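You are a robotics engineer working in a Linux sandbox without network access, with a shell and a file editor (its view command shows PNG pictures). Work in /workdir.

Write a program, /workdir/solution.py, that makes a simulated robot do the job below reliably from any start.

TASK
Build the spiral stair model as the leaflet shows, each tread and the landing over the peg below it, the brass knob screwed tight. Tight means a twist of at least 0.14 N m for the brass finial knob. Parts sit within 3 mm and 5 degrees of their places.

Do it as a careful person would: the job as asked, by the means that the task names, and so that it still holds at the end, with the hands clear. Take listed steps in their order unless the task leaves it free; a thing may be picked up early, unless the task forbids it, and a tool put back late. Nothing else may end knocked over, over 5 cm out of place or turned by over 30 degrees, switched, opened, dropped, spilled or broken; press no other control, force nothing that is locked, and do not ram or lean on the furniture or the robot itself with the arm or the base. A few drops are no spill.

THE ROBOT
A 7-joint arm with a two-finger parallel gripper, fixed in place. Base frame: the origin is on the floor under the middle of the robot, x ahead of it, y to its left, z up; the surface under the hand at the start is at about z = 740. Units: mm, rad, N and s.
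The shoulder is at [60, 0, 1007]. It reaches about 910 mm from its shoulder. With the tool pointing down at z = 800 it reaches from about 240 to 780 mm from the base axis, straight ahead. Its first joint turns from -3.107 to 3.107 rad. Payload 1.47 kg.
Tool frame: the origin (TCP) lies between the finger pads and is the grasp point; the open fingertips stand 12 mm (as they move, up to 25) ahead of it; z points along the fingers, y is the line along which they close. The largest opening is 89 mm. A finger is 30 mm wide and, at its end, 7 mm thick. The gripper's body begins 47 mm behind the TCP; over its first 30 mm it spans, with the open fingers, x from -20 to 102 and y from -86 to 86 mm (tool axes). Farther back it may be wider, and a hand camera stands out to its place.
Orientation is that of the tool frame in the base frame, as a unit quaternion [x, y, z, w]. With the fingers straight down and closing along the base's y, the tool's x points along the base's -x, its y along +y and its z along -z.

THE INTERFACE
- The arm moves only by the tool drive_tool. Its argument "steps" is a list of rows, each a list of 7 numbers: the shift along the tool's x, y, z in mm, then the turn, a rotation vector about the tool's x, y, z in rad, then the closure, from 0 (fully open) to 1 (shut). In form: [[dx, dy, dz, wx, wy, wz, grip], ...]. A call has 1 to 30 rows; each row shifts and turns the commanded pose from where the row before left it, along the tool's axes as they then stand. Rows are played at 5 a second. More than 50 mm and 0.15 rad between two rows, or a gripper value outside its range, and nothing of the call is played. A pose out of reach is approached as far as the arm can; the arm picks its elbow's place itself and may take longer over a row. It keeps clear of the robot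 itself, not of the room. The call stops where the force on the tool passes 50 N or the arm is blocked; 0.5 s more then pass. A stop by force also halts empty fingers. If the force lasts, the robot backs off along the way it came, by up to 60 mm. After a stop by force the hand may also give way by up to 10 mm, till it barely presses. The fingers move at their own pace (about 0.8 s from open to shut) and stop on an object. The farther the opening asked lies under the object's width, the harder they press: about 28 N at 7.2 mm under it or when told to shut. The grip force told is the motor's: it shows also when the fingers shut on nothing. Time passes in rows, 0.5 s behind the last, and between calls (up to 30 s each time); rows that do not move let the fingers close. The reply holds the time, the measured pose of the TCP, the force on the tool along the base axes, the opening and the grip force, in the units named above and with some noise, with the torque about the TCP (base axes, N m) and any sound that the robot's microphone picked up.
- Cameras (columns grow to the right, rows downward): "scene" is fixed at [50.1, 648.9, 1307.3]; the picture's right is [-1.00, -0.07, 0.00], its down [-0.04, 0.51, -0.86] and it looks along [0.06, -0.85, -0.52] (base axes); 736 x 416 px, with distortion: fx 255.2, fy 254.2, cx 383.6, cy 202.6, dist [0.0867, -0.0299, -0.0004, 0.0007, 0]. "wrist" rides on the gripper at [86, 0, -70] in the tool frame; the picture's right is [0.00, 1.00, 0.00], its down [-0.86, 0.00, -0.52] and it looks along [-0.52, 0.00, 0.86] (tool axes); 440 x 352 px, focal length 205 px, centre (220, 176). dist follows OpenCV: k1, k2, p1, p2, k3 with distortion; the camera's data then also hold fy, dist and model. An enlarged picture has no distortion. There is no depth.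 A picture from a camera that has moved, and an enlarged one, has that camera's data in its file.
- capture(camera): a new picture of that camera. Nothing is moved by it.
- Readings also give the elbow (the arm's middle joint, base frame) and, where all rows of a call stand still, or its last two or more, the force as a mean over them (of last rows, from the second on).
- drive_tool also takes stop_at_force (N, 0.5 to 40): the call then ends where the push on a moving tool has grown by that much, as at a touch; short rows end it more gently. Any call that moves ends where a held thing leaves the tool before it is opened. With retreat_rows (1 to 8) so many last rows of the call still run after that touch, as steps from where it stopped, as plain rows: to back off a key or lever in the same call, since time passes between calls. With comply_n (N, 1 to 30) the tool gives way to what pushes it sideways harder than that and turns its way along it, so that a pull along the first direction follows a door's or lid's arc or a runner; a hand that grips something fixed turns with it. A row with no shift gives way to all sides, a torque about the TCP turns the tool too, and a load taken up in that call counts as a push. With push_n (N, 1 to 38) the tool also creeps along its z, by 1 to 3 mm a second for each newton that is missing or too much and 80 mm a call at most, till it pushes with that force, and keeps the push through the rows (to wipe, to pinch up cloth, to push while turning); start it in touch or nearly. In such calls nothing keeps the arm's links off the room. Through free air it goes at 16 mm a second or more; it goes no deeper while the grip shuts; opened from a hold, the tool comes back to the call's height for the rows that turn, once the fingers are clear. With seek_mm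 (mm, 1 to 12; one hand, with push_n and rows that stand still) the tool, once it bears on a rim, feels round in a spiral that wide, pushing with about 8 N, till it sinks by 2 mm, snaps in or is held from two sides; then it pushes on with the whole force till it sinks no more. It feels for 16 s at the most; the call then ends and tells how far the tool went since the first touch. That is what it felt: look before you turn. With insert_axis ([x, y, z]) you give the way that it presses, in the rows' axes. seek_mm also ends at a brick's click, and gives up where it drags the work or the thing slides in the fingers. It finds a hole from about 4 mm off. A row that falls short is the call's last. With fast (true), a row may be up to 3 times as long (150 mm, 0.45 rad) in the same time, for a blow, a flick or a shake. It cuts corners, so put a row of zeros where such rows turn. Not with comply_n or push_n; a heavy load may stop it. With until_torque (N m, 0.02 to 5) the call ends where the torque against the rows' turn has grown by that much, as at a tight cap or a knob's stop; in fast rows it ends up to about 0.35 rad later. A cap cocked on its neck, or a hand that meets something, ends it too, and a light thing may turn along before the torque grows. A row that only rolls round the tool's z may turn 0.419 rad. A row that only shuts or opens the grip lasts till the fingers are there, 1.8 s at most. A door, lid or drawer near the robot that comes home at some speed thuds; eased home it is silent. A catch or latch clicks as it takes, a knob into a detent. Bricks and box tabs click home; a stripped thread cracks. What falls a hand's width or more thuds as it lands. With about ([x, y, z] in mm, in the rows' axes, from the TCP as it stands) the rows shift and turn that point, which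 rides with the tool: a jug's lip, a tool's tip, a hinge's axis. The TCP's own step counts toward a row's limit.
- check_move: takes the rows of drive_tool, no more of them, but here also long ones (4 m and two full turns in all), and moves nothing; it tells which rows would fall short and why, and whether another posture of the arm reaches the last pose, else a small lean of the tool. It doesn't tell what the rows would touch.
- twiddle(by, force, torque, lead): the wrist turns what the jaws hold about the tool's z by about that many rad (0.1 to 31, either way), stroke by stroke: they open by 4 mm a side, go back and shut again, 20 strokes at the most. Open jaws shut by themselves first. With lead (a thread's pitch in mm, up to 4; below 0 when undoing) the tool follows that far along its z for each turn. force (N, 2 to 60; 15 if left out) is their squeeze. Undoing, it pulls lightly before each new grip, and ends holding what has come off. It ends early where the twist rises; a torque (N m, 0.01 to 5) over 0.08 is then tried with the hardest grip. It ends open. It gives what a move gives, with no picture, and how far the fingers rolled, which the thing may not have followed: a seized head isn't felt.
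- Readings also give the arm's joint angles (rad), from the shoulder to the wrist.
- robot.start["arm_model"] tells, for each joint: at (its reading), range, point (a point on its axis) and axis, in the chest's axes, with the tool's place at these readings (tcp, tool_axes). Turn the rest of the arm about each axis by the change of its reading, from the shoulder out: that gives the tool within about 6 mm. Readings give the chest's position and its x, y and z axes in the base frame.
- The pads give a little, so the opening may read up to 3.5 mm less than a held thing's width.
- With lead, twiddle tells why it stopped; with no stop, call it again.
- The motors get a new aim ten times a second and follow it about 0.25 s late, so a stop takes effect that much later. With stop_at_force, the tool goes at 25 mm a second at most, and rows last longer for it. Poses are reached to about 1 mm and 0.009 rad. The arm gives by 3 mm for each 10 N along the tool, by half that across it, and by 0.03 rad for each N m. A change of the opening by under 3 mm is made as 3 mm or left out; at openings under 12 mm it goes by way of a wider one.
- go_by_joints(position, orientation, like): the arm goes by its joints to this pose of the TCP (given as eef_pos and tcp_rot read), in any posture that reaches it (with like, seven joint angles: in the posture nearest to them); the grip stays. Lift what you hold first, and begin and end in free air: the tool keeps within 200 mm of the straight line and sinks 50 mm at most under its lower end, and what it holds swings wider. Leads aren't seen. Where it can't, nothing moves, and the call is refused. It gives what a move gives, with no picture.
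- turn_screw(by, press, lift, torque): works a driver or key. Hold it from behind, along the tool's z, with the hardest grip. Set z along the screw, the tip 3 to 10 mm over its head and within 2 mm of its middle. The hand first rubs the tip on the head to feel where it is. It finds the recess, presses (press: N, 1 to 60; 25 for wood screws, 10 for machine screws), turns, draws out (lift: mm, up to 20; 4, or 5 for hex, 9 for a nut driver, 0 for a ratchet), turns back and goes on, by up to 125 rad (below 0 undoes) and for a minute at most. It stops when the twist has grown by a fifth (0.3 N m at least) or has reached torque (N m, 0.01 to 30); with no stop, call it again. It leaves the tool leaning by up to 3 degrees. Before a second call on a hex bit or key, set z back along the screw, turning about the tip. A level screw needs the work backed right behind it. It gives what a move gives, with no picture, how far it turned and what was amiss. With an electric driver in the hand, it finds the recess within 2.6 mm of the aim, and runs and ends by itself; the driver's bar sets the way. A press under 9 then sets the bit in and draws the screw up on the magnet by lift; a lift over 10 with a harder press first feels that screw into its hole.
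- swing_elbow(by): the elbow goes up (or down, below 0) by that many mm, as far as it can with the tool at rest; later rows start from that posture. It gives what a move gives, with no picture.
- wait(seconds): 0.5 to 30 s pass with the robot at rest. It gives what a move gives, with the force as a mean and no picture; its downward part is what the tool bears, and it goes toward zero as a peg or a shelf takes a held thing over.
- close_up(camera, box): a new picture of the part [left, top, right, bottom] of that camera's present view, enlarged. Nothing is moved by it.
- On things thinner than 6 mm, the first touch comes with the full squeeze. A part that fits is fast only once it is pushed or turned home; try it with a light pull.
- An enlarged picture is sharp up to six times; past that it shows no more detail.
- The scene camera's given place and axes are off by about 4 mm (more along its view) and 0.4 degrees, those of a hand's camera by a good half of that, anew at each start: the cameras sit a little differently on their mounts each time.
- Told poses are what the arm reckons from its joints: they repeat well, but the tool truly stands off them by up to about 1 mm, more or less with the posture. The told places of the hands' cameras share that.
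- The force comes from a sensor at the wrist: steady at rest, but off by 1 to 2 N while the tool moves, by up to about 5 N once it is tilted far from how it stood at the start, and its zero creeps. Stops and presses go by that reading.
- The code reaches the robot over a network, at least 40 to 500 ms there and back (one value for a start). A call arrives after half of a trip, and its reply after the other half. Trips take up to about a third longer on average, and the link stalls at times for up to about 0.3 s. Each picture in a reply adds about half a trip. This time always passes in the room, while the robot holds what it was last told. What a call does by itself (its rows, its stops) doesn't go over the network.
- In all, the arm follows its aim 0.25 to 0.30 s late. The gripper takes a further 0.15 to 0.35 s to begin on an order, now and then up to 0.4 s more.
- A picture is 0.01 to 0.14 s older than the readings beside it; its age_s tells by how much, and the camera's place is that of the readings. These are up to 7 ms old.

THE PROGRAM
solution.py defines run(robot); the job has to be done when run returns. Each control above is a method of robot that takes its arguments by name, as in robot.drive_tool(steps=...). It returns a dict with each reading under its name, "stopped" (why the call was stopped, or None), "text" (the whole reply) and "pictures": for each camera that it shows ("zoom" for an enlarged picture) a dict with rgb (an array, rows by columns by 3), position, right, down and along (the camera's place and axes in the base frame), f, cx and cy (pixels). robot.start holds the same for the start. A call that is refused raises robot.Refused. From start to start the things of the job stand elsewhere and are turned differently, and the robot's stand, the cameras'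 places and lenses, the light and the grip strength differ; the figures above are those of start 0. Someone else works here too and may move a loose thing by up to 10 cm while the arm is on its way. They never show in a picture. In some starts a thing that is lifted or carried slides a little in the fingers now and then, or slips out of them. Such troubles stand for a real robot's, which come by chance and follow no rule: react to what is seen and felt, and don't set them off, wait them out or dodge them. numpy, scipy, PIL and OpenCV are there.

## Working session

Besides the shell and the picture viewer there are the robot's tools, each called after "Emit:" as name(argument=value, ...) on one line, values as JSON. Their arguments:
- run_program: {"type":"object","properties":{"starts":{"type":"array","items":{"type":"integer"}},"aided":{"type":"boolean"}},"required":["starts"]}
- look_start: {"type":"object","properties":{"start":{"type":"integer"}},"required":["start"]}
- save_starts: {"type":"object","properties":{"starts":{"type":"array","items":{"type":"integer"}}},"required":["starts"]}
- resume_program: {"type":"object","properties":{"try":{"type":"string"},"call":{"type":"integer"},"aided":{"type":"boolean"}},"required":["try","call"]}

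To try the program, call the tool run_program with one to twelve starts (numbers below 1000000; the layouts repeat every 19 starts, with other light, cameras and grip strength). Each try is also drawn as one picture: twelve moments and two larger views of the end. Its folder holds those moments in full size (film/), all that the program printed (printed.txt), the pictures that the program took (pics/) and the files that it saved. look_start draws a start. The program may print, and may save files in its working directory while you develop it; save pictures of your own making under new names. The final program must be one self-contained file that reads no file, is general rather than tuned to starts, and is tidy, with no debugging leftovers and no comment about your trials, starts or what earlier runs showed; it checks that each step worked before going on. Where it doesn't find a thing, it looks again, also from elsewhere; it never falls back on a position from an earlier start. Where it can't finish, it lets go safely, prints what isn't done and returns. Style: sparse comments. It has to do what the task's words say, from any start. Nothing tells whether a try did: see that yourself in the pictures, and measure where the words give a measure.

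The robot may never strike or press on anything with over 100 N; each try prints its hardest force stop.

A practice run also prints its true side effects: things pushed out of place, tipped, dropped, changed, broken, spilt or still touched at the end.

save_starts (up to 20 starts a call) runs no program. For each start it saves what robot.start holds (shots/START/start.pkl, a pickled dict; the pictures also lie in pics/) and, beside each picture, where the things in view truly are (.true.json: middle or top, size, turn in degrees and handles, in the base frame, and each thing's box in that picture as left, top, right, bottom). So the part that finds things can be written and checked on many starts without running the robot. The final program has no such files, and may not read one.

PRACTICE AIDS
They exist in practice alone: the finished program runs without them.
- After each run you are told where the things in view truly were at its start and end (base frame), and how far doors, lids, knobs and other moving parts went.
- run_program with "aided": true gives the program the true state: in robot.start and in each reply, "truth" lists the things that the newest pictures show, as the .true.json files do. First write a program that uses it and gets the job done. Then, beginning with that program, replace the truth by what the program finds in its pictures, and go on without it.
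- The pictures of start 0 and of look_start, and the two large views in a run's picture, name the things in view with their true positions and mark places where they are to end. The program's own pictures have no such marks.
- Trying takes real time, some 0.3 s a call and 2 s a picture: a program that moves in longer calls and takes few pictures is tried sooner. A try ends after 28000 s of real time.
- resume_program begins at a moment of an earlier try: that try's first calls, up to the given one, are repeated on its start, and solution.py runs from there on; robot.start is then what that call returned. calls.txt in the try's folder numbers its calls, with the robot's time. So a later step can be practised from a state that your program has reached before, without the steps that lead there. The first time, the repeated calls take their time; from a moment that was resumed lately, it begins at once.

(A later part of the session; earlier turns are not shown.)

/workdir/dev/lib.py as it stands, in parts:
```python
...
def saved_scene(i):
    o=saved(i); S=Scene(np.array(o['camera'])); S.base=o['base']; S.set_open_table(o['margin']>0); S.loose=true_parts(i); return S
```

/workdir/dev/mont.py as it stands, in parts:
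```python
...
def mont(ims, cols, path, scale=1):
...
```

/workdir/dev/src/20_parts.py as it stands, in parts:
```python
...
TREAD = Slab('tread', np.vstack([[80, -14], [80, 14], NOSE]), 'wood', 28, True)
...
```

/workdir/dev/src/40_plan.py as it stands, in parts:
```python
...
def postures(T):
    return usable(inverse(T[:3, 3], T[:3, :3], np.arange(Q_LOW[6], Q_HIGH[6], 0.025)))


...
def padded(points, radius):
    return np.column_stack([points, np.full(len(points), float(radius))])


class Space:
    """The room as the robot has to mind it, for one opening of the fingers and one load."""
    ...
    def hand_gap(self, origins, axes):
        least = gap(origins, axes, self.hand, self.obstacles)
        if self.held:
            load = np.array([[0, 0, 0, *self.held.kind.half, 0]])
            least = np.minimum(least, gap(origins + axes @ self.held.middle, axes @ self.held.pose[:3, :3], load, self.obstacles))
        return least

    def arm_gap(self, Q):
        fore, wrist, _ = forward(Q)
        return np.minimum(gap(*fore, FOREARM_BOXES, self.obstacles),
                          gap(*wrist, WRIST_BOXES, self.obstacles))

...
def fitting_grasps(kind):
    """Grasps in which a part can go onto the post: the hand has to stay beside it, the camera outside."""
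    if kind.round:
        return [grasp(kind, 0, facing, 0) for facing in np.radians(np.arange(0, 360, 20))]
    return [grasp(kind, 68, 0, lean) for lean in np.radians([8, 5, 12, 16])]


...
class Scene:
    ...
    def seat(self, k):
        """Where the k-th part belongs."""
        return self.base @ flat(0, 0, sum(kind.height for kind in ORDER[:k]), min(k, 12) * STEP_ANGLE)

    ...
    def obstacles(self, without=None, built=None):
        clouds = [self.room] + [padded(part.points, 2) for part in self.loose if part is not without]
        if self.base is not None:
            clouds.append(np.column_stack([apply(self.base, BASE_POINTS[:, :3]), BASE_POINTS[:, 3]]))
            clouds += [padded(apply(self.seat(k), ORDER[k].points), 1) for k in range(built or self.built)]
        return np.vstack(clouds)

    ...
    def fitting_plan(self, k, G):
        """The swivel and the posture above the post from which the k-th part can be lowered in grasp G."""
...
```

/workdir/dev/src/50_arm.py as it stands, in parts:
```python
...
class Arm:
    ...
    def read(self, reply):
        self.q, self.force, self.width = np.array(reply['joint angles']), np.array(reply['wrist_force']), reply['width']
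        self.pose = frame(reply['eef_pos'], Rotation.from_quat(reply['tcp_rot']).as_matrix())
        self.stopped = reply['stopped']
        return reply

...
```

```bash
cd /workdir; cat dev/src/60_job.py; echo ------; cat dev/log.py; echo ------; cat dev/exp4.py; echo -----; cat dev/lib.py
```

```text
# ---- The job


class Builder:
    def __init__(self, robot):
        pictures = robot.start['pictures']
        self.robot, self.arm, self.scene = robot, Arm(robot), Scene(np.array(pictures['scene']['position']))
        self.tint, self.mount = table_tint(pictures['wrist']), np.zeros(8)

    def space(self):
        return Space(self.scene.obstacles(), self.arm.width, self.arm.held)

    def go(self, q):
        way = self.space().route(self.arm.q, q)
        if way is None:
            raise Trouble('there is no free way for the arm')
        arrived = all(self.arm.swing(posture) for posture in way)
        self.check_hold()
        if not arrived:
            raise Trouble('the arm was stopped on its way')

    def go_to(self, T):
        q = self.space().posture([T], 16)
        if q is not None:
            self.go(q)
        return q is not None

    # Looking

    def look(self, at=None):
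        """A view from the hand, enlarged round the given points."""
        if at is None:
            pic = self.robot.capture(camera='wrist')['pictures']['wrist']
        else:
            whole = self.robot.start['pictures']['wrist']
            size = np.array(whole['rgb'].shape[1::-1], float)
            c = apply(inv(self.arm.pose @ CAMERA @ twist(self.mount[:6])), at)
            uv = size / 2 + whole['f'] * c[:, :2] / c[:, 2:]
            half = size / 2 * np.clip(((np.ptp(uv, axis=0) + 24) / size).max(), 0.2, 1)
            centre = np.clip((uv.min(0) + uv.max(0)) / 2, half, size - half)
            pic = self.robot.close_up(camera='wrist', box=[*map(float, (*centre - half, *centre + half))])['pictures']['zoom']
        view = View(pic, self.mount, self.tint)
        for b in (*finger_boxes(self.arm.width), HAND_BOXES[0] - [0, 0, 3, 0, 0, 2, 0]):
            view.hide(apply(view.tool, box_corners(b + [0, 0, 0, 1, 1, 1, 0])))
        return view

    def update(self, view, grid):
        """Brings the list of loose parts into line with a view."""
        scene = self.scene
        view.hide(apply(scene.base, np.vstack([at_height(ring(BASE_RADIUS, 24), z) for z in (0, -BASE_HEIGHT)])))
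        view.hide(apply(scene.base, np.vstack([at_height(ring(6, 8), z) for z in (0, POST_HEIGHT + 3)])))
        for k in range(scene.built):
            view.hide(apply(scene.seat(k), ORDER[k].middle + 1.1 * (ORDER[k].vertices - ORDER[k].middle)))
        if self.arm.held:
            view.hide(apply(view.tool, self.arm.held.middle + 1.1 * (self.arm.held.points - self.arm.held.middle)))
        scene.loose = [part for part in scene.loose if view.colours(part.points[None])['table'].mean() < 0.55]
        for new in find_parts(view, grid):
            if not scene.on_open_table(new.middle, 5):
                continue
            same = [old for old in scene.loose if cKDTree(old.points[:, :2]).query(new.middle[:2])[0] < 9]
            if not same or view.sees(new.points).mean() > 0.85 and (same[0].kind.round or not new.kind.round):
                scene.loose = [old for old in scene.loose if old not in same] + [new]

    def look_round(self, place):
        self.update(self.look(), Grid(place[0] + np.array([-190, 190]), place[1] + np.array([-190, 190])))

    def survey(self, shift=0):
        """Looks over the whole table; a shift changes the viewpoints."""
        scene, views = self.scene, []
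        bearings = np.radians(np.array([-44, -10, 24, 58]) + (0, 12, -12)[shift % 3])
        for bearing in bearings[::1 if self.arm.q[0] < 0.1 else -1]:
            direction = np.array([np.cos(bearing), np.sin(bearing), 0])
            if any(self.go_to(hand_at(SHOULDER + radius * direction + [0, 0, 75], bearing, -0.6))
                   for radius in np.array([500, 430, 360]) + (0, 90, -50)[shift % 3]):
                views.append(self.look())
        if scene.base is None:
            scene.base = find_base(views, scene.grid)
            if scene.base is None:
                return
            scene.set_open_table(find_open_table(views, scene.grid))
            scene.base = fit_base(views, scene.base, np.full(8, 1e-5), (8, 5, 3))[0]
            self.calibrate()
        for view in views:
            view.set_mount(self.mount)
            self.update(view, scene.grid)

    def calibrate(self):
        """Measures the base and the camera's mount from poses like those in which parts go onto the post."""
        scene, views = self.scene, []
        for yaw, along, lean in ((-140, 68, 8), (-95, 20, -25), (-50, 68, 8), (0, 0, 0), (60, 68, 8), (100, 20, -25), (140, 68, 8)):
            over_post = flat(*apply(scene.base, (0, 0, POST_HEIGHT + 30)), np.radians(yaw))
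            if self.go_to(over_post @ grasp(TREAD, along, 0, np.radians(lean))):
                views.append(self.look(apply(scene.base, POST_TIP)))
                views.append(self.look(apply(scene.base, at_height(ring(BASE_RADIUS, 12), 0))))
        scene.base, self.mount, quality = fit_base(views, scene.base, [3, 3, 4] + [0.005] * 5, (7, 5, 3, 2, 1.2, 0.7))
        if quality < 0.5:
            scene.base = None
            raise Trouble('the base could not be measured')

    # Handling loose parts

    def approach(self, part, grasps, openings):
        """Looks at a part again from above and goes down to it. Gives the part as last seen and the grasp, or None."""
        arm, scene = self.arm, self.scene
        for _ in range(3):
            plan = scene.reach(part, grasps, openings)
            if plan is None:
                return None
            G, opening, q = plan
            arm.grip(max(opening, 30))
            self.go(q)
            self.look_round(part.middle)
            moved, part = min(((np.linalg.norm(other.points - part.points, axis=1).max(), other)
                               for other in scene.loose if other.kind is part.kind), key=lambda x: x[0], default=(999, None))
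            if moved > 150:
                raise Trouble('a part is no longer where it was')
            way = down_to(part.pose @ G, HOVER)
            if moved < 12 and Space(scene.obstacles(), opening).passable(arm.q, way):
                arm.grip(opening)
                if not arm.drive(way, stop_at_force=6):
                    arm.line(way[0])
                    raise Trouble(f'the fingers met something on their way to the {part.kind.name}')
                return part, G
        raise Trouble(f'the {part.kind.name} does not stay in one place')

    def pick(self, part, grasps):
        """Takes a part and lifts it; False if it cannot be reached in any of the grasps."""
        arm = self.arm
        reached = self.approach(part, grasps, part.kind.openings)
        if reached is None:
            return False
        part, G = reached
        held = inv(true_tool(arm.pose, self.mount)) @ part.pose
        held[1], held[:3, 1] = inv(G)[1], inv(G)[:3, 1]
        arm.grip(0)
        if abs(arm.width - part.kind.width + 1) > 3:
            self.let_go(part.kind.openings[0])
            raise Trouble(f'the fingers did not close on the {part.kind.name}')
        self.scene.loose.remove(part)
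        arm.held = Part(part.kind, frame(held[:3, 3], Rotation.from_matrix(held[:3, :3]).as_matrix()))
        arm.line(raised(arm.aim, HOVER))
        self.check_hold()
        return True

    def check_hold(self):
        arm = self.arm
        if arm.held and arm.width < arm.held.kind.width - 5:
            name, arm.held = arm.held.kind.name, None
            raise Trouble(f'the {name} slipped out of the fingers')

    def measure_hold(self):
        """Finds the held part in the fingers; gives how far it is from where it was thought to be."""
        arm, before = self.arm, self.arm.held
        view = self.look(apply(arm.pose, before.points))
        about = apply(inv(before.pose), (0, 0, 18))
        pose, quality = fit_pose(view, before.kind, view.tool @ before.pose, HELD, (3, 2, 1, 0.6, 0.4), about)
        if quality < 0.4:
            raise Trouble(f'the {before.kind.name} has moved in the fingers')
        arm.held = Part(before.kind, inv(view.tool) @ pose)
        return np.linalg.norm(arm.held.points - before.points, axis=1).max()

    def let_go(self, opening, rise=HOVER):
        self.arm.held = None
        self.arm.grip(opening)
        self.arm.line(raised(self.arm.aim, rise))

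    def park(self):
        """Puts the held part down at a free place within easy reach."""
        arm, scene = self.arm, self.scene
        kind, G = arm.held.kind, inv(arm.held.pose)
        for _ in range(4):
            parked, q = next(scene.parking(Part(kind, arm.pose @ arm.held.pose), G), (None, None))
            if parked is None:
                break
            self.go(q)
            self.look_round(parked.middle)
            if cKDTree(scene.obstacles()[:, :3]).query(parked.points)[0].min() > 14:
                arm.line(raised(parked.pose @ G, 12))
                arm.line(raised(parked.pose @ G, -2), 2, stop_at_force=3)
                self.check_hold()
                self.let_go(kind.width + 12)
                scene.loose.append(parked)
                return
        raise Trouble(f'there is no free place for the {kind.name}')

    def drag(self, part):
        """Slides a flat part over the table under the shut fingertips; False if that cannot be done."""
        arm, scene = self.arm, self.scene
        space = Space(scene.obstacles(without=part), 0)
        poses = [raised(T, 4) for T in pressing_poses(part.kind)]
        poses = [G for G in poses if scene.reach(part, [G], [0])]
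        for shift, G in itertools.product(scene.drags(part)[:12], poses[:25]):
            T = part.pose @ G
            way = [*down_to(T, HOVER), *straight(T, shifted(T, shift), 15), *down_to(shifted(T, shift), HOVER)[::-1]]
            if space.posture(way) is None or not self.approach(part, [G], [0]):
                continue
            if arm.line(raised(arm.aim, -8), 1, stop_at_force=3):
                raise Trouble(f'the fingertips did not find the {part.kind.name}')
            arm.line(raised(arm.aim, -1.2))
            arm.line(shifted(arm.aim, shift), 5, stop_at_force=10)
            self.let_go(0)
            arm.grip(30)
            self.look_round(part.middle + shift / 2)
            return True
        return False

    def move_aside(self, part):
        if self.pick(part, moving_grasps(part.kind)):
            self.park()
            return True
        return not part.kind.round and self.drag(part)

    # Building

    def step(self):
        """Fits the next part, or first frees one that is, or is about to be, out of the fingers' reach."""
        scene, k = self.scene, self.scene.built
        parts = sorted(scene.loose, key=scene.from_post)
        wanted = [part for part in parts if part.kind is ORDER[k]]
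        if not wanted:
            raise Trouble(f'no {ORDER[k].name} is in sight')
        grasps = [G for G in fitting_grasps(ORDER[k]) if ORDER[k].round or scene.fitting_plan(k, G)]
        choice = next((part for part in wanted if scene.pick_plan(part, grasps)), None)
        awkward = [part for part in parts if part is not choice and not scene.pick_plan(part, fitting_grasps(part.kind), k + 1)]
        awkward += [part for part in wanted if choice is None and part not in awkward]
        in_the_way = [other for part in awkward for other in parts
                      if other not in awkward and np.linalg.norm(other.middle - part.middle) < 115]
        if any(self.move_aside(part) for part in awkward + in_the_way):
            return
        if choice is None:
            raise Trouble(f'no {ORDER[k].name} can be reached')
        if self.pick(choice, grasps):
            self.fit_on(k)
------

import pickle, time as _time, functools
np.set_printoptions(precision=2, suppress=True, linewidth=170)
def _fmt(v):
    if isinstance(v, Part): return f'{v.kind.name}{v.middle[:2].round()}/{np.degrees(yaw_of(v.pose)):.0f}'
    if isinstance(v, tuple): return '(' + ','.join(map(_fmt, v)) + ')'
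    if isinstance(v, list): return f'[{len(v)}]'
    if isinstance(v, np.ndarray) and v.shape == (4, 4): return f'T{v[:3,3].round(1)}'
    if isinstance(v, (float, np.floating)): return f'{v:.2f}'
    return str(v)[:60]
_depth = [0]; _now = [0, 0]
def _trace(cls, name):
    f = getattr(cls, name)
    @functools.wraps(f)
    def g(self, *a, **k):
        print('  ' * _depth[0] + f'> {name} {" ".join(map(_fmt, a))} @{_now[1]} {_now[0]:.0f}s')
        _depth[0] += 1
        try:
            r = f(self, *a, **k)
        except Exception as e:
            print('  ' * _depth[0] + f'! {name}: {e!r}'); raise
        finally:
            _depth[0] -= 1
        if r is not None and r is not True: print('  ' * _depth[0] + f'< {name} {_fmt(r)}')
        return r
    setattr(cls, name, g)
def _spy(robot):
    for name in ('capture', 'close_up', 'drive_tool', 'go_by_joints', 'wait', 'twiddle', 'check_move', 'swing_elbow'):
        def w(f, name):
            def g(**k):
                r = f(**k); _now[1] += 1; _now[0] = r.get('time_s', _now[0])
                if r.get('stopped') or name == 'twiddle': print('  ' * _depth[0] + f'# {name} @{_now[1]}: {(r["stopped"] or "")[:70]} F={r.get("wrist_force")} w={r.get("width")}', r['text'][:400] if name == 'twiddle' else '')
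                return r
            return g
        setattr(robot, name, w(getattr(robot, name), name))
def _hold(T):
    G = inv(T); return f'{G[:3,3]} rot {np.degrees(rotvec(G @ turn("x", np.pi)))}'
_mh = Builder.measure_hold
def _measure_hold(self):
    a = self.arm.held; r = _mh(self); b = self.arm.held
    D = inv(a.pose) @ b.pose
    print('  ' * _depth[0] + f'hold change {D[:3,3]} rot {np.degrees(rotvec(D))} w={self.arm.width}')
    return r
Builder.measure_hold = _measure_hold
for _n in ('survey', 'calibrate', 'pick', 'park', 'drag', 'fit_on', 'recover', 'screw', 'thread', 'lower', 'inspect', 'finish', 'upright'):
    if hasattr(Builder, _n): _trace(Builder, _n)
------

def fit_on(self, k):
    arm, scene = self.arm, self.scene
    self.measure_hold()
    swivel, q = scene.fitting_plan(k, inv(arm.held.pose))
    self.go(q)
    self.measure_hold()
    top = scene.tip_height(k)
    def tool(h, off=(0, 0)):
        return scene.on_post(k, h, swivel) @ frame((*off, 0)) @ inv(arm.held.pose)
    def local(F): return scene.on_post(k, top, swivel)[:3, :3].T @ F
    print('K', k, 'swivel', swivel)
    offs = [(0, 0), (1, 0), (-1, 0), (0, 1), (0, -1), (2, 0), (-2, 0), (0, 2), (0, -2), (3, 0), (0, 0)] if k < 3 else [(0, 0)]
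    for off in offs:
        arm.line(tool(top + 3, off)); arm.rest(); zero = arm.force; e0 = local((arm.pose - arm.aim)[:3, 3])
        ok = arm.line(tool(top - 8, off), 0.7, stop_at_force=(3, 5, 8, 5)[min(k, 3)]); f1 = local(arm.force - zero)
        arm.rest()
        print('  off', off, ok, 'h', round((arm.pose @ arm.held.pose)[2, 3] - scene.seat(k)[2, 3] - top, 2), 'track', e0, local((arm.pose - arm.aim)[:3, 3]), 'F', f1, local(arm.force - zero))
        if not ok and k < 3:
            arm.line(tool(top + 4, off)); self.measure_hold()
    if not ok: raise Trouble('no')
    for a, b in ((top - 8, top / 2), (top / 2, 10)):
        ok = arm.drive([tool(h) for h in np.linspace(a, b, int((a - b) / 5) + 2)[1:]], stop_at_force=8); arm.rest()
        print('  down', ok, local(arm.force - zero), local((arm.pose - arm.aim)[:3, 3]))
    ok = arm.line(tool(-2), 0.8, stop_at_force=4)
    print('  seat', ok, (arm.pose @ arm.held.pose)[2, 3] - scene.seat(k)[2, 3], local(arm.force - zero))
    kind = arm.held.kind
    self.let_go(kind.width + 8)
    view = self.look(apply(scene.seat(k), kind.points))
    T, quality = fit_pose(view, kind, scene.seat(k), LOOSE)
    D = inv(scene.seat(k)) @ T
    print('  seen', D[:3, 3], np.degrees(rotvec(D)), quality)
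    scene.built += 1
Builder.fit_on = fit_on
def run(robot):
    _spy(robot)
    b = Builder(robot)
    b.survey()
    print(b.scene.base[:3, 3], b.mount[:3], b.mount[3:] * 1000)
    while b.scene.built < 5: b.step()
-----
import sys,pickle,json,time,glob;sys.path.insert(0,'/workdir/dev')
for f in sorted(glob.glob('/workdir/dev/src/*.py')): exec(compile(open(f).read(),f,'exec'))
np.set_printoptions(precision=2, suppress=True, linewidth=170)
KINDS=dict(tread=TREAD,landing=LANDING,sleeve=SLEEVE,knob=KNOB)
def true_part(t):
    k=[v for n,v in KINDS.items() if n in t['name']][0]
    return Part(k, flat(*t['centre'][:2],740,np.radians(t['yaw']))@frame(-k.middle*[1,1,0]))
def true_parts(i):
    out=[]
    for c in ('scene','wrist'):
        for t in json.load(open(f'/workdir/shots/{i}/pics/000_{c}.true.json'))['things']:
            if not any(n in t['name'] for n in KINDS): continue
            p=true_part(t)
            if all(np.linalg.norm(p.middle-o.middle)>5 for o in out): out.append(p)
    return out
def saved(i):
    return pickle.load(open(sorted(glob.glob(f'/workdir/runs/01[123]_start{i}/out.pkl'))[-1],'rb'))
def saved_views(o):
    out=[]
    for pic,w in o['pics']:
        v=View(pic,np.append(o['mount'],[0,0])[:8],o['tint'])
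        for b in (*finger_boxes(w), HAND_BOXES[0] - [0, 0, 3, 0, 0, 2, 0]): v.hide(apply(v.tool, box_corners(b + [0, 0, 0, 1, 1, 1, 0])))
        out.append(v)
    return out
def saved_scene(i):
    o=saved(i); S=Scene(np.array(o['camera'])); S.base=o['base']; S.set_open_table(o['margin']>0); S.loose=true_parts(i); return S
```

Emit:
run_program(starts=[9])

```text
start 9: the program crashed; ended at 1094 s after 754 calls; force stops 0; side effects: stair tread10 is still touched; picture: runs/014_start9/film.png
truly, at the start (base frame, mm): stair tread middle [454.0, 34.0, 751.0], turned -148.0 degrees; stair tread middle [444.0, 183.0, 751.0], turned 111.0 degrees; stair tread middle [382.0, 336.0, 751.0], turned 61.0 degrees; stair tread middle [374.0, -49.0, 751.0], turned 86.0 degrees; stair tread middle [562.0, 240.0, 751.0], turned 84.0 degrees; stair tread middle [670.0, -93.0, 751.0], turned -178.0 degrees; stair tread middle [536.0, 354.0, 751.0], turned 48.0 degrees; stair tread middle [823.0, -96.0, 751.0], turned 142.0 degrees; stair tread middle [737.0, 283.0, 751.0], turned 154.0 degrees; stair tread middle [780.0, 57.0, 751.0], turned 90.0 degrees; stair tread middle [676.0, 181.0, 751.0], turned 104.0 degrees; stair tread middle [487.0, -157.0, 751.0], turned -84.0 degrees; stair landing middle [686.0, 25.0, 747.0], turned -141.0 degrees; newel sleeve middle [745.0, 138.0, 754.0], turned 90.0 degrees; brass finial knob middle [684.0, 401.0, 750.0], turned 60.0 degrees
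truly, at the end (base frame, mm): stair tread middle [454.0, 34.0, 751.0], turned -148.0 degrees; stair tread middle [444.0, 183.0, 751.0], turned 111.0 degrees; stair tread middle [382.0, 336.0, 751.0], turned 61.0 degrees; stair tread middle [374.0, -49.0, 751.0], turned 86.0 degrees; stair tread middle [562.0, 240.0, 751.0], turned 84.0 degrees; stair tread middle [670.0, -93.0, 751.0], turned -178.0 degrees; stair tread middle [536.0, 354.0, 751.0], turned 48.0 degrees; stair tread middle [823.0, -96.0, 751.0], turned 142.0 degrees; stair tread middle [737.0, 283.0, 751.0], turned 154.0 degrees; stair tread middle [755.0, -11.0, 751.0], turned 91.0 degrees; stair tread middle [632.0, 120.0, 1002.0], turned 36.0 degrees; stair tread middle [487.0, -157.0, 751.0], turned -84.0 degrees; stair landing middle [694.0, -2.0, 747.0], turned -141.0 degrees; newel sleeve middle [745.0, 138.0, 754.0], turned 90.0 degrees; brass finial knob middle [604.0, 328.0, 750.0], turned 60.0 degrees; leaflet middle [952.0, 361.0, 873.0], turned -87.0 degrees
w 9: the force on the tool changed by as much as was aske F=[-0.2, -0.5, 0.8] w=28.1 
  off (0, 1) False h -0.18 track [-0.14  0.99 -0.01] [0.39 0.86 0.03] F [0.23 0.32 1.3 ] [0.04 0.22 0.8 ]
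hold change [0.06 0.02 0.08] rot [-0.06  0.   -0.04] w=28.1
  off (0, -1) True h -8.54 track [ 0.62  0.54 -0.64] [ 0.53  0.23 -0.64] F [-0.24  0.18  0.1 ] [0.04 0.22 0.1 ]
# drive_tool @723: stopped in row 8: the force on the tool changed by as much as was aske F=[0.3, -0.7, 0.7] w=28.1 
  off (2, 0) False h -0.3 track [ 0.24  0.59 -0.44] [ 0.7   0.38 -0.1 ] F [-0.29 -0.41  1.1 ] [-0.2 -0.1  0.7]
hold change [-0.14 -0.01 -0.05] rot [-0.09  0.05 -0.03] w=28.1
  off (-2, 0) True h -7.98 track [0.27 0.89 0.14] [ 0.89  0.21 -0.16] F [-0.02  0.14  0.2 ] [0.14 0.02 0.2 ]
# drive_tool @733: stopped in row 9: the force on the tool changed by as much as was aske F=[0.3, -0.2, 0.4] w=28.1 
  off (0, 2) False h -0.15 track [ 0.18  0.85 -0.56] [0.58 0.56 0.15] F [0.18 0.24 0.9 ] [0.09 0.3  0.7 ]
hold change [0.14 0.04 0.05] rot [ 0.06 -0.04  0.  ] w=28.1
# drive_tool @739: stopped in row 10: the force on the tool changed by as much as was ask F=[0.0, 0.4, -0.7] w=28.1 
  off (0, -2) False h -1.48 track [0.43 0.08 0.15] [0.68 0.77 0.09] F [-0.22  0.9  -0.1 ] [-0.74  1.03 -0.2 ]
hold change [-0.04  0.   -0.02] rot [-0.03  0.   -0.02] w=28.1
# drive_tool @745: stopped in row 9: the force on the tool changed by as much as was aske F=[0.4, -0.6, 0.6] w=28.1 
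  off (3, 0) False h -0.12 track [0.88 0.36 0.31] [0.66 0.39 0.05] F [-0.01 -0.36  1.  ] [-0.34 -0.13  0.7 ]
hold change [-0.11 -0.03 -0.02] rot [-0.02  0.05  0.01] w=28.1
# drive_tool @751: stopped in row 14: the force on the tool changed by as much as was ask F=[-0.3, -1.2, -0.5] w=28.1 
  off (0, 0) False h -4.98 track [ 0.77  0.43 -0.07] [0.35 0.37 0.08] F [-1.23 -0.34  0.1 ] [-1.1   0.18  0.3 ]
hold change [0.09 0.06 0.02] rot [ 0.07 -0.05 -0.02] w=28.1
Traceback (most recent call last):
  File "solution.py", line 1269, in run
    while b.scene.built < 5: b.step()
                             ~~~~~~^^
  File "solution.py", line 1183, in step
    self.fit_on(k)
    ~~~~~~~~~~~^^^
  File "solution.py", line 1250, in fit_on
    if not ok: raise Trouble('no')
               ^^^^^^^^^^^^^^^^^^^
<run_path>.Trouble: no
```

```bash
cd /workdir; cat runs/014_start9/printed.txt | cut -c1-190; tail -30 runs/014_start9/calls.txt | cut -c1-200
```

```text
> survey  @0 0s
  > calibrate  @8 10s
[604.59  99.48 754.14] [-0.38 -1.89 -0.72] [-3.84  2.6  -1.05 -1.36 -0.7 ]
> pick landing[686.  24.]/-141 [36] @29 31s
< pick False
> drag landing[686.  24.]/-141 @29 31s
  # drive_tool @36: stopped in row 7: the force on the tool changed by as much as was aske F=[0.4, -0.1, 0.5] w=0.0 
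> pick tread[780.  56.]/90 [60] @41 62s
< pick False
> drag tread[780.  56.]/90 @41 62s
  # drive_tool @46: stopped in row 9: the force on the tool changed by as much as was aske F=[1.0, -1.5, 0.2] w=0.0 
> pick tread[780.  57.]/90 [60] @51 84s
< pick False
> drag tread[780.  57.]/90 @51 84s
  # drive_tool @58: stopped in row 8: the force on the tool changed by as much as was aske F=[0.1, -1.0, 0.5] w=0.0 
> pick tread[764.   1.]/90 [60] @63 107s
< pick False
> drag tread[764.   1.]/90 @63 107s
< drag False
> pick tread[803.   1.]/90 [60] @663 947s
< pick False
> drag tread[803.   1.]/90 @663 947s
  # drive_tool @668: stopped in row 8: the force on the tool changed by as much as was aske F=[0.4, -1.7, 0.1] w=0.0 
> pick knob[685. 400.]/0 [324] @673 970s
> park  @679 984s
  # drive_tool @683: stopped in row 8: the force on the tool changed by as much as was aske F=[0.1, -0.2, -0.3] w=26.3 
> pick tread[676. 180.]/104 [4] @685 993s
hold change [ 0.31 -0.11  0.75] rot [ 0.44  0.34 -0.06] w=28.1
hold change [-1.59 -0.22 -0.67] rot [-0.35  0.36 -0.02] w=28.1
K 0 swivel 0.0
  off (0, 0) True h -7.77 track [-0.55  0.62  0.1 ] [ 0.31 -0.25  0.1 ] F [-0.14 -0.02  0.1 ] [-0.06 -0.08 -0.1 ]
# drive_tool @703: stopped in row 9: the force on the tool changed by as much as was aske F=[-0.2, -0.9, 0.3] w=28.1 
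  off (1, 0) False h -1.13 track [-0.19  0.62 -0.1 ] [-0.59  0.41  0.07] F [-0.28 -0.05  0.6 ] [-0.28 -0.05  0.3 ]
hold change [0.21 0.06 0.06] rot [-0.03 -0.02 -0.02] w=28.1
  off (-1, 0) True h -7.41 track [-0.32  0.   -0.01] [0.08 0.21 0.49] F [ 0.45  0.29 -0.2 ] [ 0.23  0.32 -0.1 ]
# drive_tool @713: stopped in row 9: the force on the tool changed by as much as was aske F=[-0.2, -0.5, 0.8] w=28.1 
  off (0, 1) False h -0.18 track [-0.14  0.99 -0.01] [0.39 0.86 0.03] F [0.23 0.32 1.3 ] [0.04 0.22 0.8 ]
hold change [0.06 0.02 0.08] rot [-0.06  0.   -0.04] w=28.1
  off (0, -1) True h -8.54 track [ 0.62  0.54 -0.64] [ 0.53  0.23 -0.64] F [-0.24  0.18  0.1 ] [0.04 0.22 0.1 ]
# drive_tool @723: stopped in row 8: the force on the tool changed by as much as was aske F=[0.3, -0.7, 0.7] w=28.1 
  off (2, 0) False h -0.3 track [ 0.24  0.59 -0.44] [ 0.7   0.38 -0.1 ] F [-0.29 -0.41  1.1 ] [-0.2 -0.1  0.7]
hold change [-0.14 -0.01 -0.05] rot [-0.09  0.05 -0.03] w=28.1
  off (-2, 0) True h -7.98 track [0.27 0.89 0.14] [ 0.89  0.21 -0.16] F [-0.02  0.14  0.2 ] [0.14 0.02 0.2 ]
# drive_tool @733: stopped in row 9: the force on the tool changed by as much as was aske F=[0.3, -0.2, 0.4] w=28.1 
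  off (0, 2) False h -0.15 track [ 0.18  0.85 -0.56] [0.58 0.56 0.15] F [0.18 0.24 0.9 ] [0.09 0.3  0.7 ]
hold change [0.14 0.04 0.05] rot [ 0.06 -0.04  0.  ] w=28.1
# drive_tool @739: stopped in row 10: the force on the tool changed by as much as was ask F=[0.0, 0.4, -0.7] w=28.1 
  off (0, -2) False h -1.48 track [0.43 0.08 0.15] [0.68 0.77 0.09] F [-0.22  0.9  -0.1 ] [-0.74  1.03 -0.2 ]
hold change [-0.04  0.   -0.02] rot [-0.03  0.   -0.02] w=28.1
# drive_tool @745: stopped in row 9: the force on the tool changed by as much as was aske F=[0.4, -0.6, 0.6] w=28.1 
  off (3, 0) False h -0.12 track [0.88 0.36 0.31] [0.66 0.39 0.05] F [-0.01 -0.36  1.  ] [-0.34 -0.13  0.7 ]
hold change [-0.11 -0.03 -0.02] rot [-0.02  0.05  0.01] w=28.1
# drive_tool @751: stopped in row 14: the force on the tool changed by as much as was ask F=[-0.3, -1.2, -0.5] w=28.1 
  off (0, 0) False h -4.98 track [ 0.77  0.43 -0.07] [0.35 0.37 0.08] F [-1.23 -0.34  0.1 ] [-1.1   0.18  0.3 ]
hold change [0.09 0.06 0.02] rot [ 0.07 -0.05 -0.02] w=28.1
Traceback (most recent call last):
  File "solution.py", line 1269, in run
    while b.scene.built < 5: b.step()
                             ~~~~~~^^
  File "solution.py", line 1183, in step
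    self.fit_on(k)
    ~~~~~~~~~~~^^^
  File "solution.py", line 1250, in fit_on
    if not ok: raise Trouble('no')
               ^^^^^^^^^^^^^^^^^^^
<run_path>.Trouble: no
725 1055.8 s drive_tool
726 1056.0 s close_up
727 1057.1 s drive_tool
728 1058.3 s wait
729 1062.2 s drive_tool
730 1063.4 s wait
731 1064.5 s drive_tool
732 1065.7 s wait
733 1068.2 s drive_tool
734 1069.4 s wait
735 1070.3 s drive_tool
736 1070.5 s close_up
737 1071.6 s drive_tool
738 1072.8 s wait
739 1075.5 s drive_tool
740 1076.7 s wait
741 1077.6 s drive_tool
742 1077.8 s close_up
743 1078.8 s drive_tool
744 1080.0 s wait
745 1082.6 s drive_tool
746 1083.8 s wait
747 1084.9 s drive_tool
748 1085.1 s close_up
749 1086.2 s drive_tool
750 1087.3 s wait
751 1090.9 s drive_tool
752 1092.1 s wait
753 1093.4 s drive_tool
754 1093.6 s close_up
```

View /workdir/runs/014_start9/film.png

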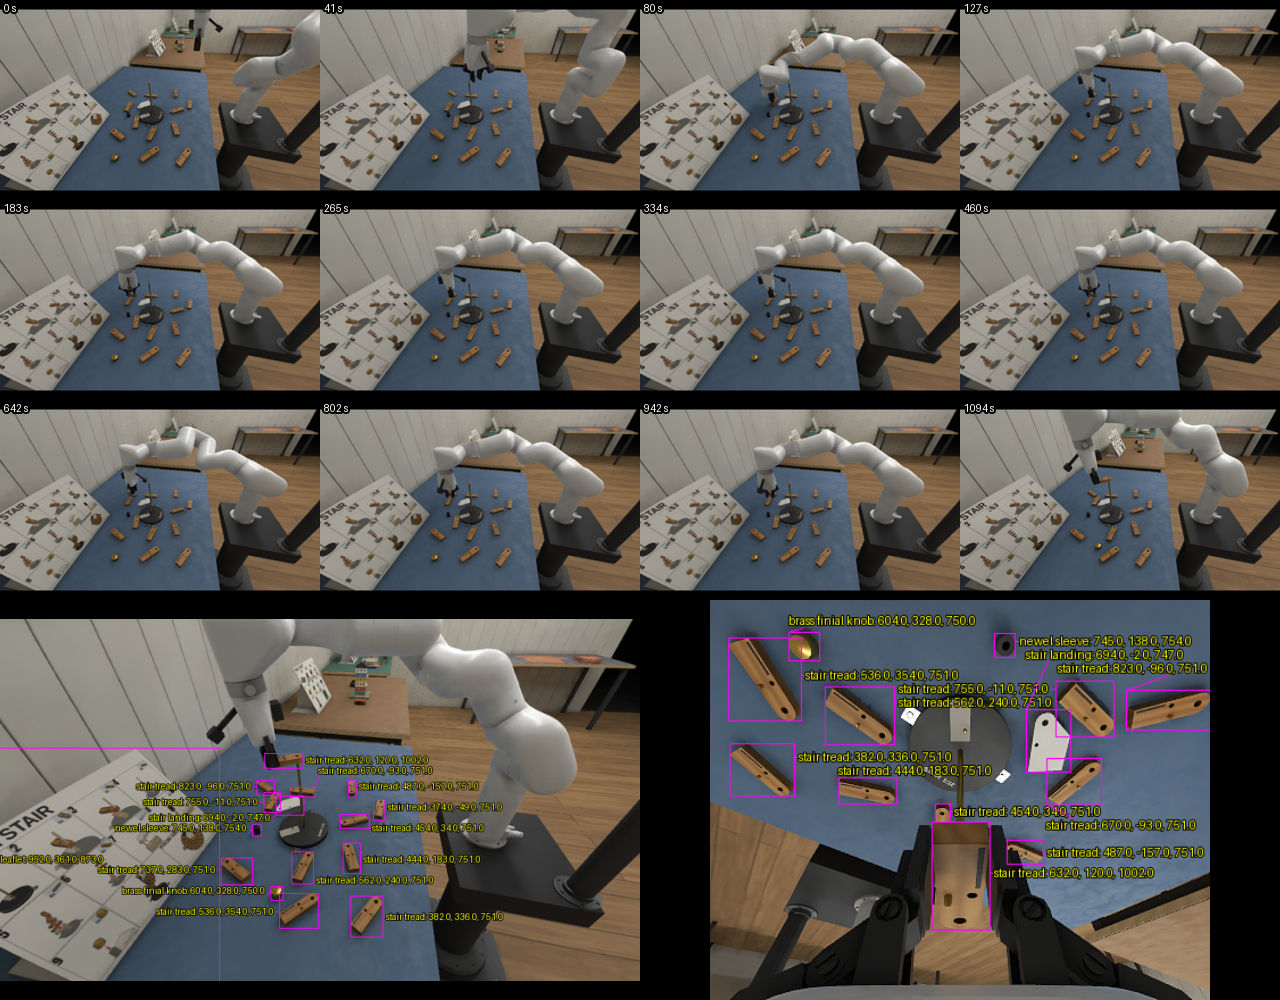

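```bash
cd /workdir; sed -n 28,75p runs/014_start9/calls.txt | tr '\n' ';'; echo; ls runs/014_start9/pics | grep png | head -50 | tr '\n' ' '; cat dev/mont.py
```

```text
28 31.3 s close_up;29 31.6 s close_up;30 40.5 s drive_tool;31 46.6 s go_by_joints;32 48.0 s go_by_joints;33 48.2 s capture;34 50.2 s drive_tool;35 53.5 s drive_tool;36 55.7 s drive_tool;37 56.6 s drive_tool;38 58.6 s drive_tool;39 60.1 s drive_tool;40 61.6 s drive_tool;41 61.8 s capture;42 68.3 s go_by_joints;43 68.5 s capture;44 70.5 s drive_tool;45 73.9 s drive_tool;46 76.4 s drive_tool;47 77.3 s drive_tool;48 80.4 s drive_tool;49 82.1 s drive_tool;50 83.7 s drive_tool;51 83.8 s capture;52 90.0 s go_by_joints;53 90.2 s capture;54 92.3 s go_by_joints;55 92.5 s capture;56 94.4 s drive_tool;57 97.7 s drive_tool;58 100.0 s drive_tool;59 101.0 s drive_tool;60 103.5 s drive_tool;61 105.0 s drive_tool;62 106.6 s drive_tool;63 106.8 s capture;64 113.2 s go_by_joints;65 113.4 s capture;66 115.2 s go_by_joints;67 115.4 s capture;68 117.4 s go_by_joints;69 117.5 s capture;70 119.5 s go_by_joints;71 119.7 s capture;72 127.4 s go_by_joints;73 127.6 s capture;74 129.6 s go_by_joints;75 129.8 s capture;
000_scene.png 000_wrist.png 002_wrist.png 005_wrist.png 007_wrist.png 009_wrist.png 012_zoom.png 013_zoom.png 015_zoom.png 016_zoom.png 018_zoom.png 020_zoom.png 022_zoom.png 023_zoom.png 026_zoom.png 027_zoom.png 029_zoom.png 030_zoom.png 032_zoom.png 034_zoom.png 040_wrist.png 050_wrist.png 053_wrist.png 063_wrist.png 066_wrist.png 068_wrist.png 078_wrist.png 081_wrist.png 083_wrist.png 085_wrist.png 088_wrist.png 091_wrist.png 093_wrist.png 095_wrist.png 097_wrist.png 100_wrist.png 102_wrist.png 104_wrist.png 106_wrist.png 109_wrist.png 111_wrist.png 114_wrist.png 116_wrist.png 118_wrist.png 120_wrist.png 123_wrist.png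 125_wrist.png 127_wrist.png 129_wrist.png 132_wrist.png import cv2, numpy as np
def mont(ims, cols, path, scale=1):
    ims = [i['rgb'] if isinstance(i, dict) else i for i in ims]
    h = max(i.shape[0] for i in ims); w = max(i.shape[1] for i in ims)
    out = []
    for i in ims:
        if i.ndim == 2: i = np.dstack([i] * 3)
        c = np.zeros((h, w, 3), np.uint8); c[:i.shape[0], :i.shape[1]] = i; out.append(c)
    while len(out) % cols: out.append(out[0] * 0)
    m = np.vstack([np.hstack(out[i:i + cols]) for i in range(0, len(out), cols)])
    if scale != 1: m = cv2.resize(m, None, fx=scale, fy=scale, interpolation=cv2.INTER_AREA if scale < 1 else cv2.INTER_CUBIC)
    cv2.imwrite(path, m[:, :, ::-1])
def proj(pic, P):
    d = np.asarray(P, float) - pic['position']; z = d @ pic['along']
    return np.stack([pic['cx'] + pic['f'] * (d @ pic['right']) / z, pic['cy'] + pic['f'] * (d @ pic['down']) / z], -1)
def rect(pic, o, ex, ey, xr, yr, s, grid=10):
    xs = np.arange(xr[0], xr[1], 1 / s); ys = np.arange(yr[1], yr[0], -1 / s)
    X, Y = np.meshgrid(xs, ys)
    uv = proj(pic, np.array(o) + X[..., None] * np.array(ex) + Y[..., None] * np.array(ey)).astype(np.float32) - 0.5
    im = cv2.remap(pic['rgb'], uv[..., 0], uv[..., 1], cv2.INTER_CUBIC)
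    if grid:
        ov = im.copy()
        for x in range(int(np.ceil(xr[0] / grid)) * grid, int(xr[1]), grid):
            u = int(round((x - xr[0]) * s)); cv2.line(ov, (u, 0), (u, im.shape[0]), (0, 255, 0), 1); cv2.putText(im, str(x), (u + 1, 10), 0, 0.35, (255, 255, 0)); cv2.putText(ov, str(x), (u + 1, 10), 0, 0.35, (255, 255, 0))
        for y in range(int(np.ceil(yr[0] / grid)) * grid, int(yr[1]), grid):
            v = int(round((yr[1] - y) * s)); cv2.line(ov, (0, v), (im.shape[1], v), (0, 255, 0), 1); cv2.putText(im, str(y), (1, v - 1), 0, 0.35, (255, 255, 0)); cv2.putText(ov, str(y), (1, v - 1), 0, 0.35, (255, 255, 0))
        im = cv2.addWeighted(im, 0.75, ov, 0.25, 0)
    return im
def dirs(deg):
    a = np.radians(deg); return np.array([np.cos(a), np.sin(a), 0]), np.array([-np.sin(a), np.cos(a), 0])
```

```bash
cd /workdir; cat > dev/m.py <<'E'
import sys,cv2
sys.path.insert(0,'/workdir/dev')
from mont import mont
d=sys.argv[1]; cols=int(sys.argv[2]); sc=float(sys.argv[3])
import glob
ims=[]
for n in sys.argv[4:]:
    f=glob.glob(f'{d}/pics/{int(n):03d}_*.png')[0]
    im=cv2.imread(f)[:,:,::-1].copy(); cv2.putText(im,n,(4,16),0,0.6,(255,255,0)); ims.append(im)
mont(ims,cols,'/workdir/pics/m.png',sc)
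E
python dev/m.py runs/014_start9 3 1 50 53 63 66 68 78; ls runs/014_start9/pics | grep zoom.png | tail -12 | tr '\n' ' '
```

```text
030_zoom.png 032_zoom.png 034_zoom.png 746_zoom.png 750_zoom.png 760_zoom.png 770_zoom.png 781_zoom.png 791_zoom.png 797_zoom.png 803_zoom.png 809_zoom.png 
```

View /workdir/pics/m.png

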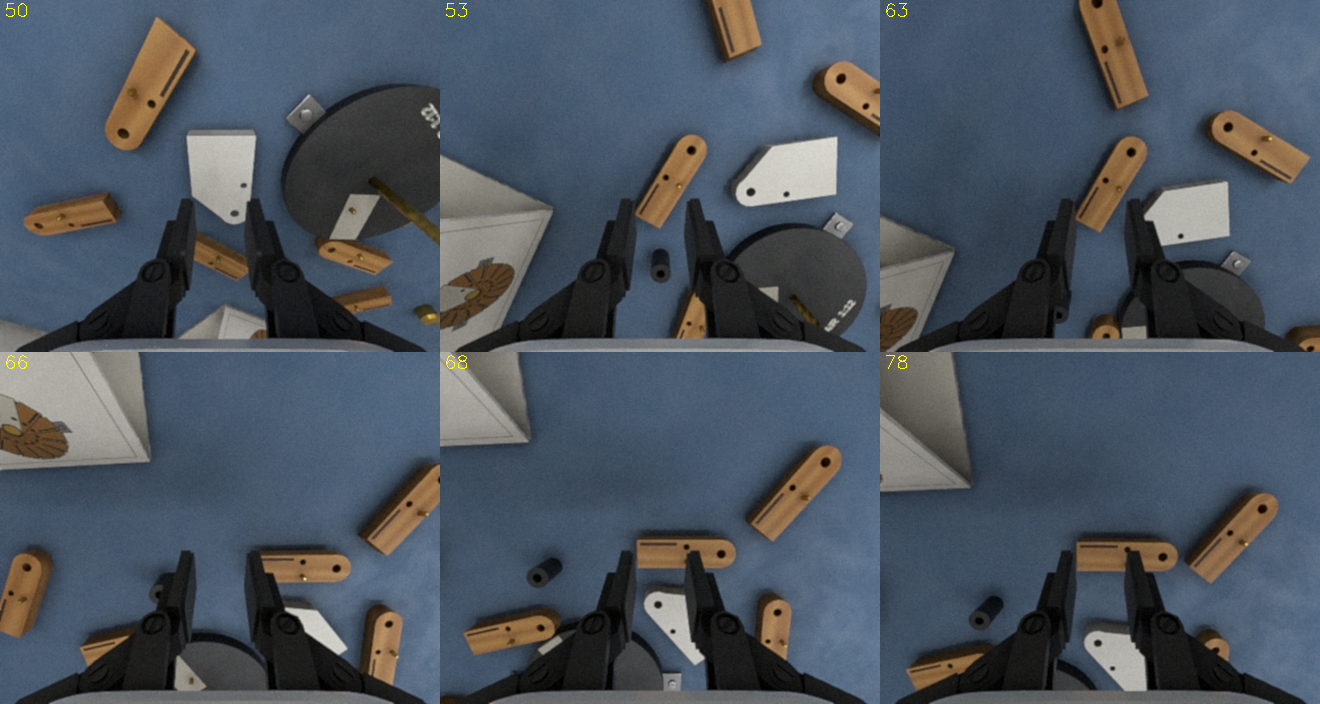

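```bash
cd /workdir; python dev/m.py runs/014_start9 3 1 746 750 760; python - <<'E'
import json
for n in (746,750,760): print(open(f'/workdir/runs/014_start9/pics/{n}_zoom.json').read()[:600])
E
```

```text
{"position": [643.6, 307.9, 888.1], "right": [0.9722, 0.2341, 0.002], "down": [0.1806, -0.7556, 0.6297], "along": [0.1489, -0.6119, -0.7769], "f": 644.2, "cx": 219.7, "cy": -41.2, "age_s": 0.04}
{"position": [735.7, 195.2, 1096.1], "right": [0.5843, -0.8116, 0.0075], "down": [-0.6341, -0.4506, 0.6285], "along": [-0.5066, -0.3719, -0.7779], "f": 638.5, "cx": 217.8, "cy": -40.5, "age_s": 0.041}
{"position": [736.9, 196.2, 1080.2], "right": [0.5844, -0.8114, -0.0002], "down": [-0.6338, -0.4566, 0.6243], "along": [-0.5067, -0.3648, -0.7811], "f": 641.4, "cx": 216.9, "cy": -42.2, "age_s": 0.036}
```

View /workdir/pics/m.png

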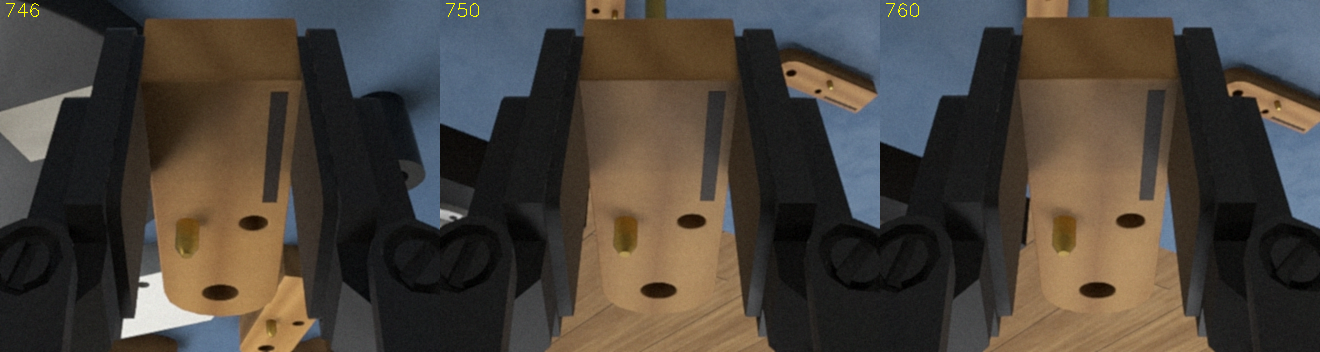

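```bash
cd /workdir; cat > dev/t_y.py <<'E'
exec(open('/workdir/dev/lib.py').read())
for i,k in ((0,0),(5,0),(7,6)):
    S=saved_scene(i); S.built=k
    print(i,S.base[:3,3])
    for G in fitting_grasps(TREAD):
        T=S.seat(k)@G
        sp=Space(S.obstacles(),36)
        Q=postures(T)
        print('  hand',sp.hand_gap(T[None,:3,3],T[None,:3,:3]),'arm',sp.arm_gap(Q).max() if len(Q) else None, S.fitting_plan(k,G) is not None, [(p.kind.name,p.middle.round()) for p in S.loose if Space(padded(p.points,2),36).hand_gap(T[None,:3,3],T[None,:3,:3])[0]<3])
E
python dev/t_y.py
```

```text
0 [605.79  49.91 754.2 ]
  hand [-4.9] arm 17.44422149658203 False [('knob', array([687.,  88., 750.]))]
  hand [-4.9] arm 15.017990112304688 False [('knob', array([687.,  88., 750.]))]
  hand [-4.9] arm 26.401390075683594 False [('knob', array([687.,  88., 750.]))]
  hand [-4.9] arm 30.0 False [('knob', array([687.,  88., 750.]))]
5 [604.83 100.46 754.18]
  hand [0.02] arm 14.37496566772461 True [('tread', array([636., 203., 748.]))]
  hand [0.02] arm 10.325321197509766 True [('tread', array([636., 203., 748.]))]
  hand [-0.17] arm 26.401390075683594 False [('tread', array([636., 203., 748.]))]
  hand [0.] arm 30.0 True [('tread', array([636., 203., 748.]))]
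7 [605.62  -1.64 754.68]
  hand [1.79] arm 30.0 True []
  hand [1.81] arm 30.0 True []
  hand [1.6] arm 30.0 False []
  hand [1.63] arm 30.0 True []
```

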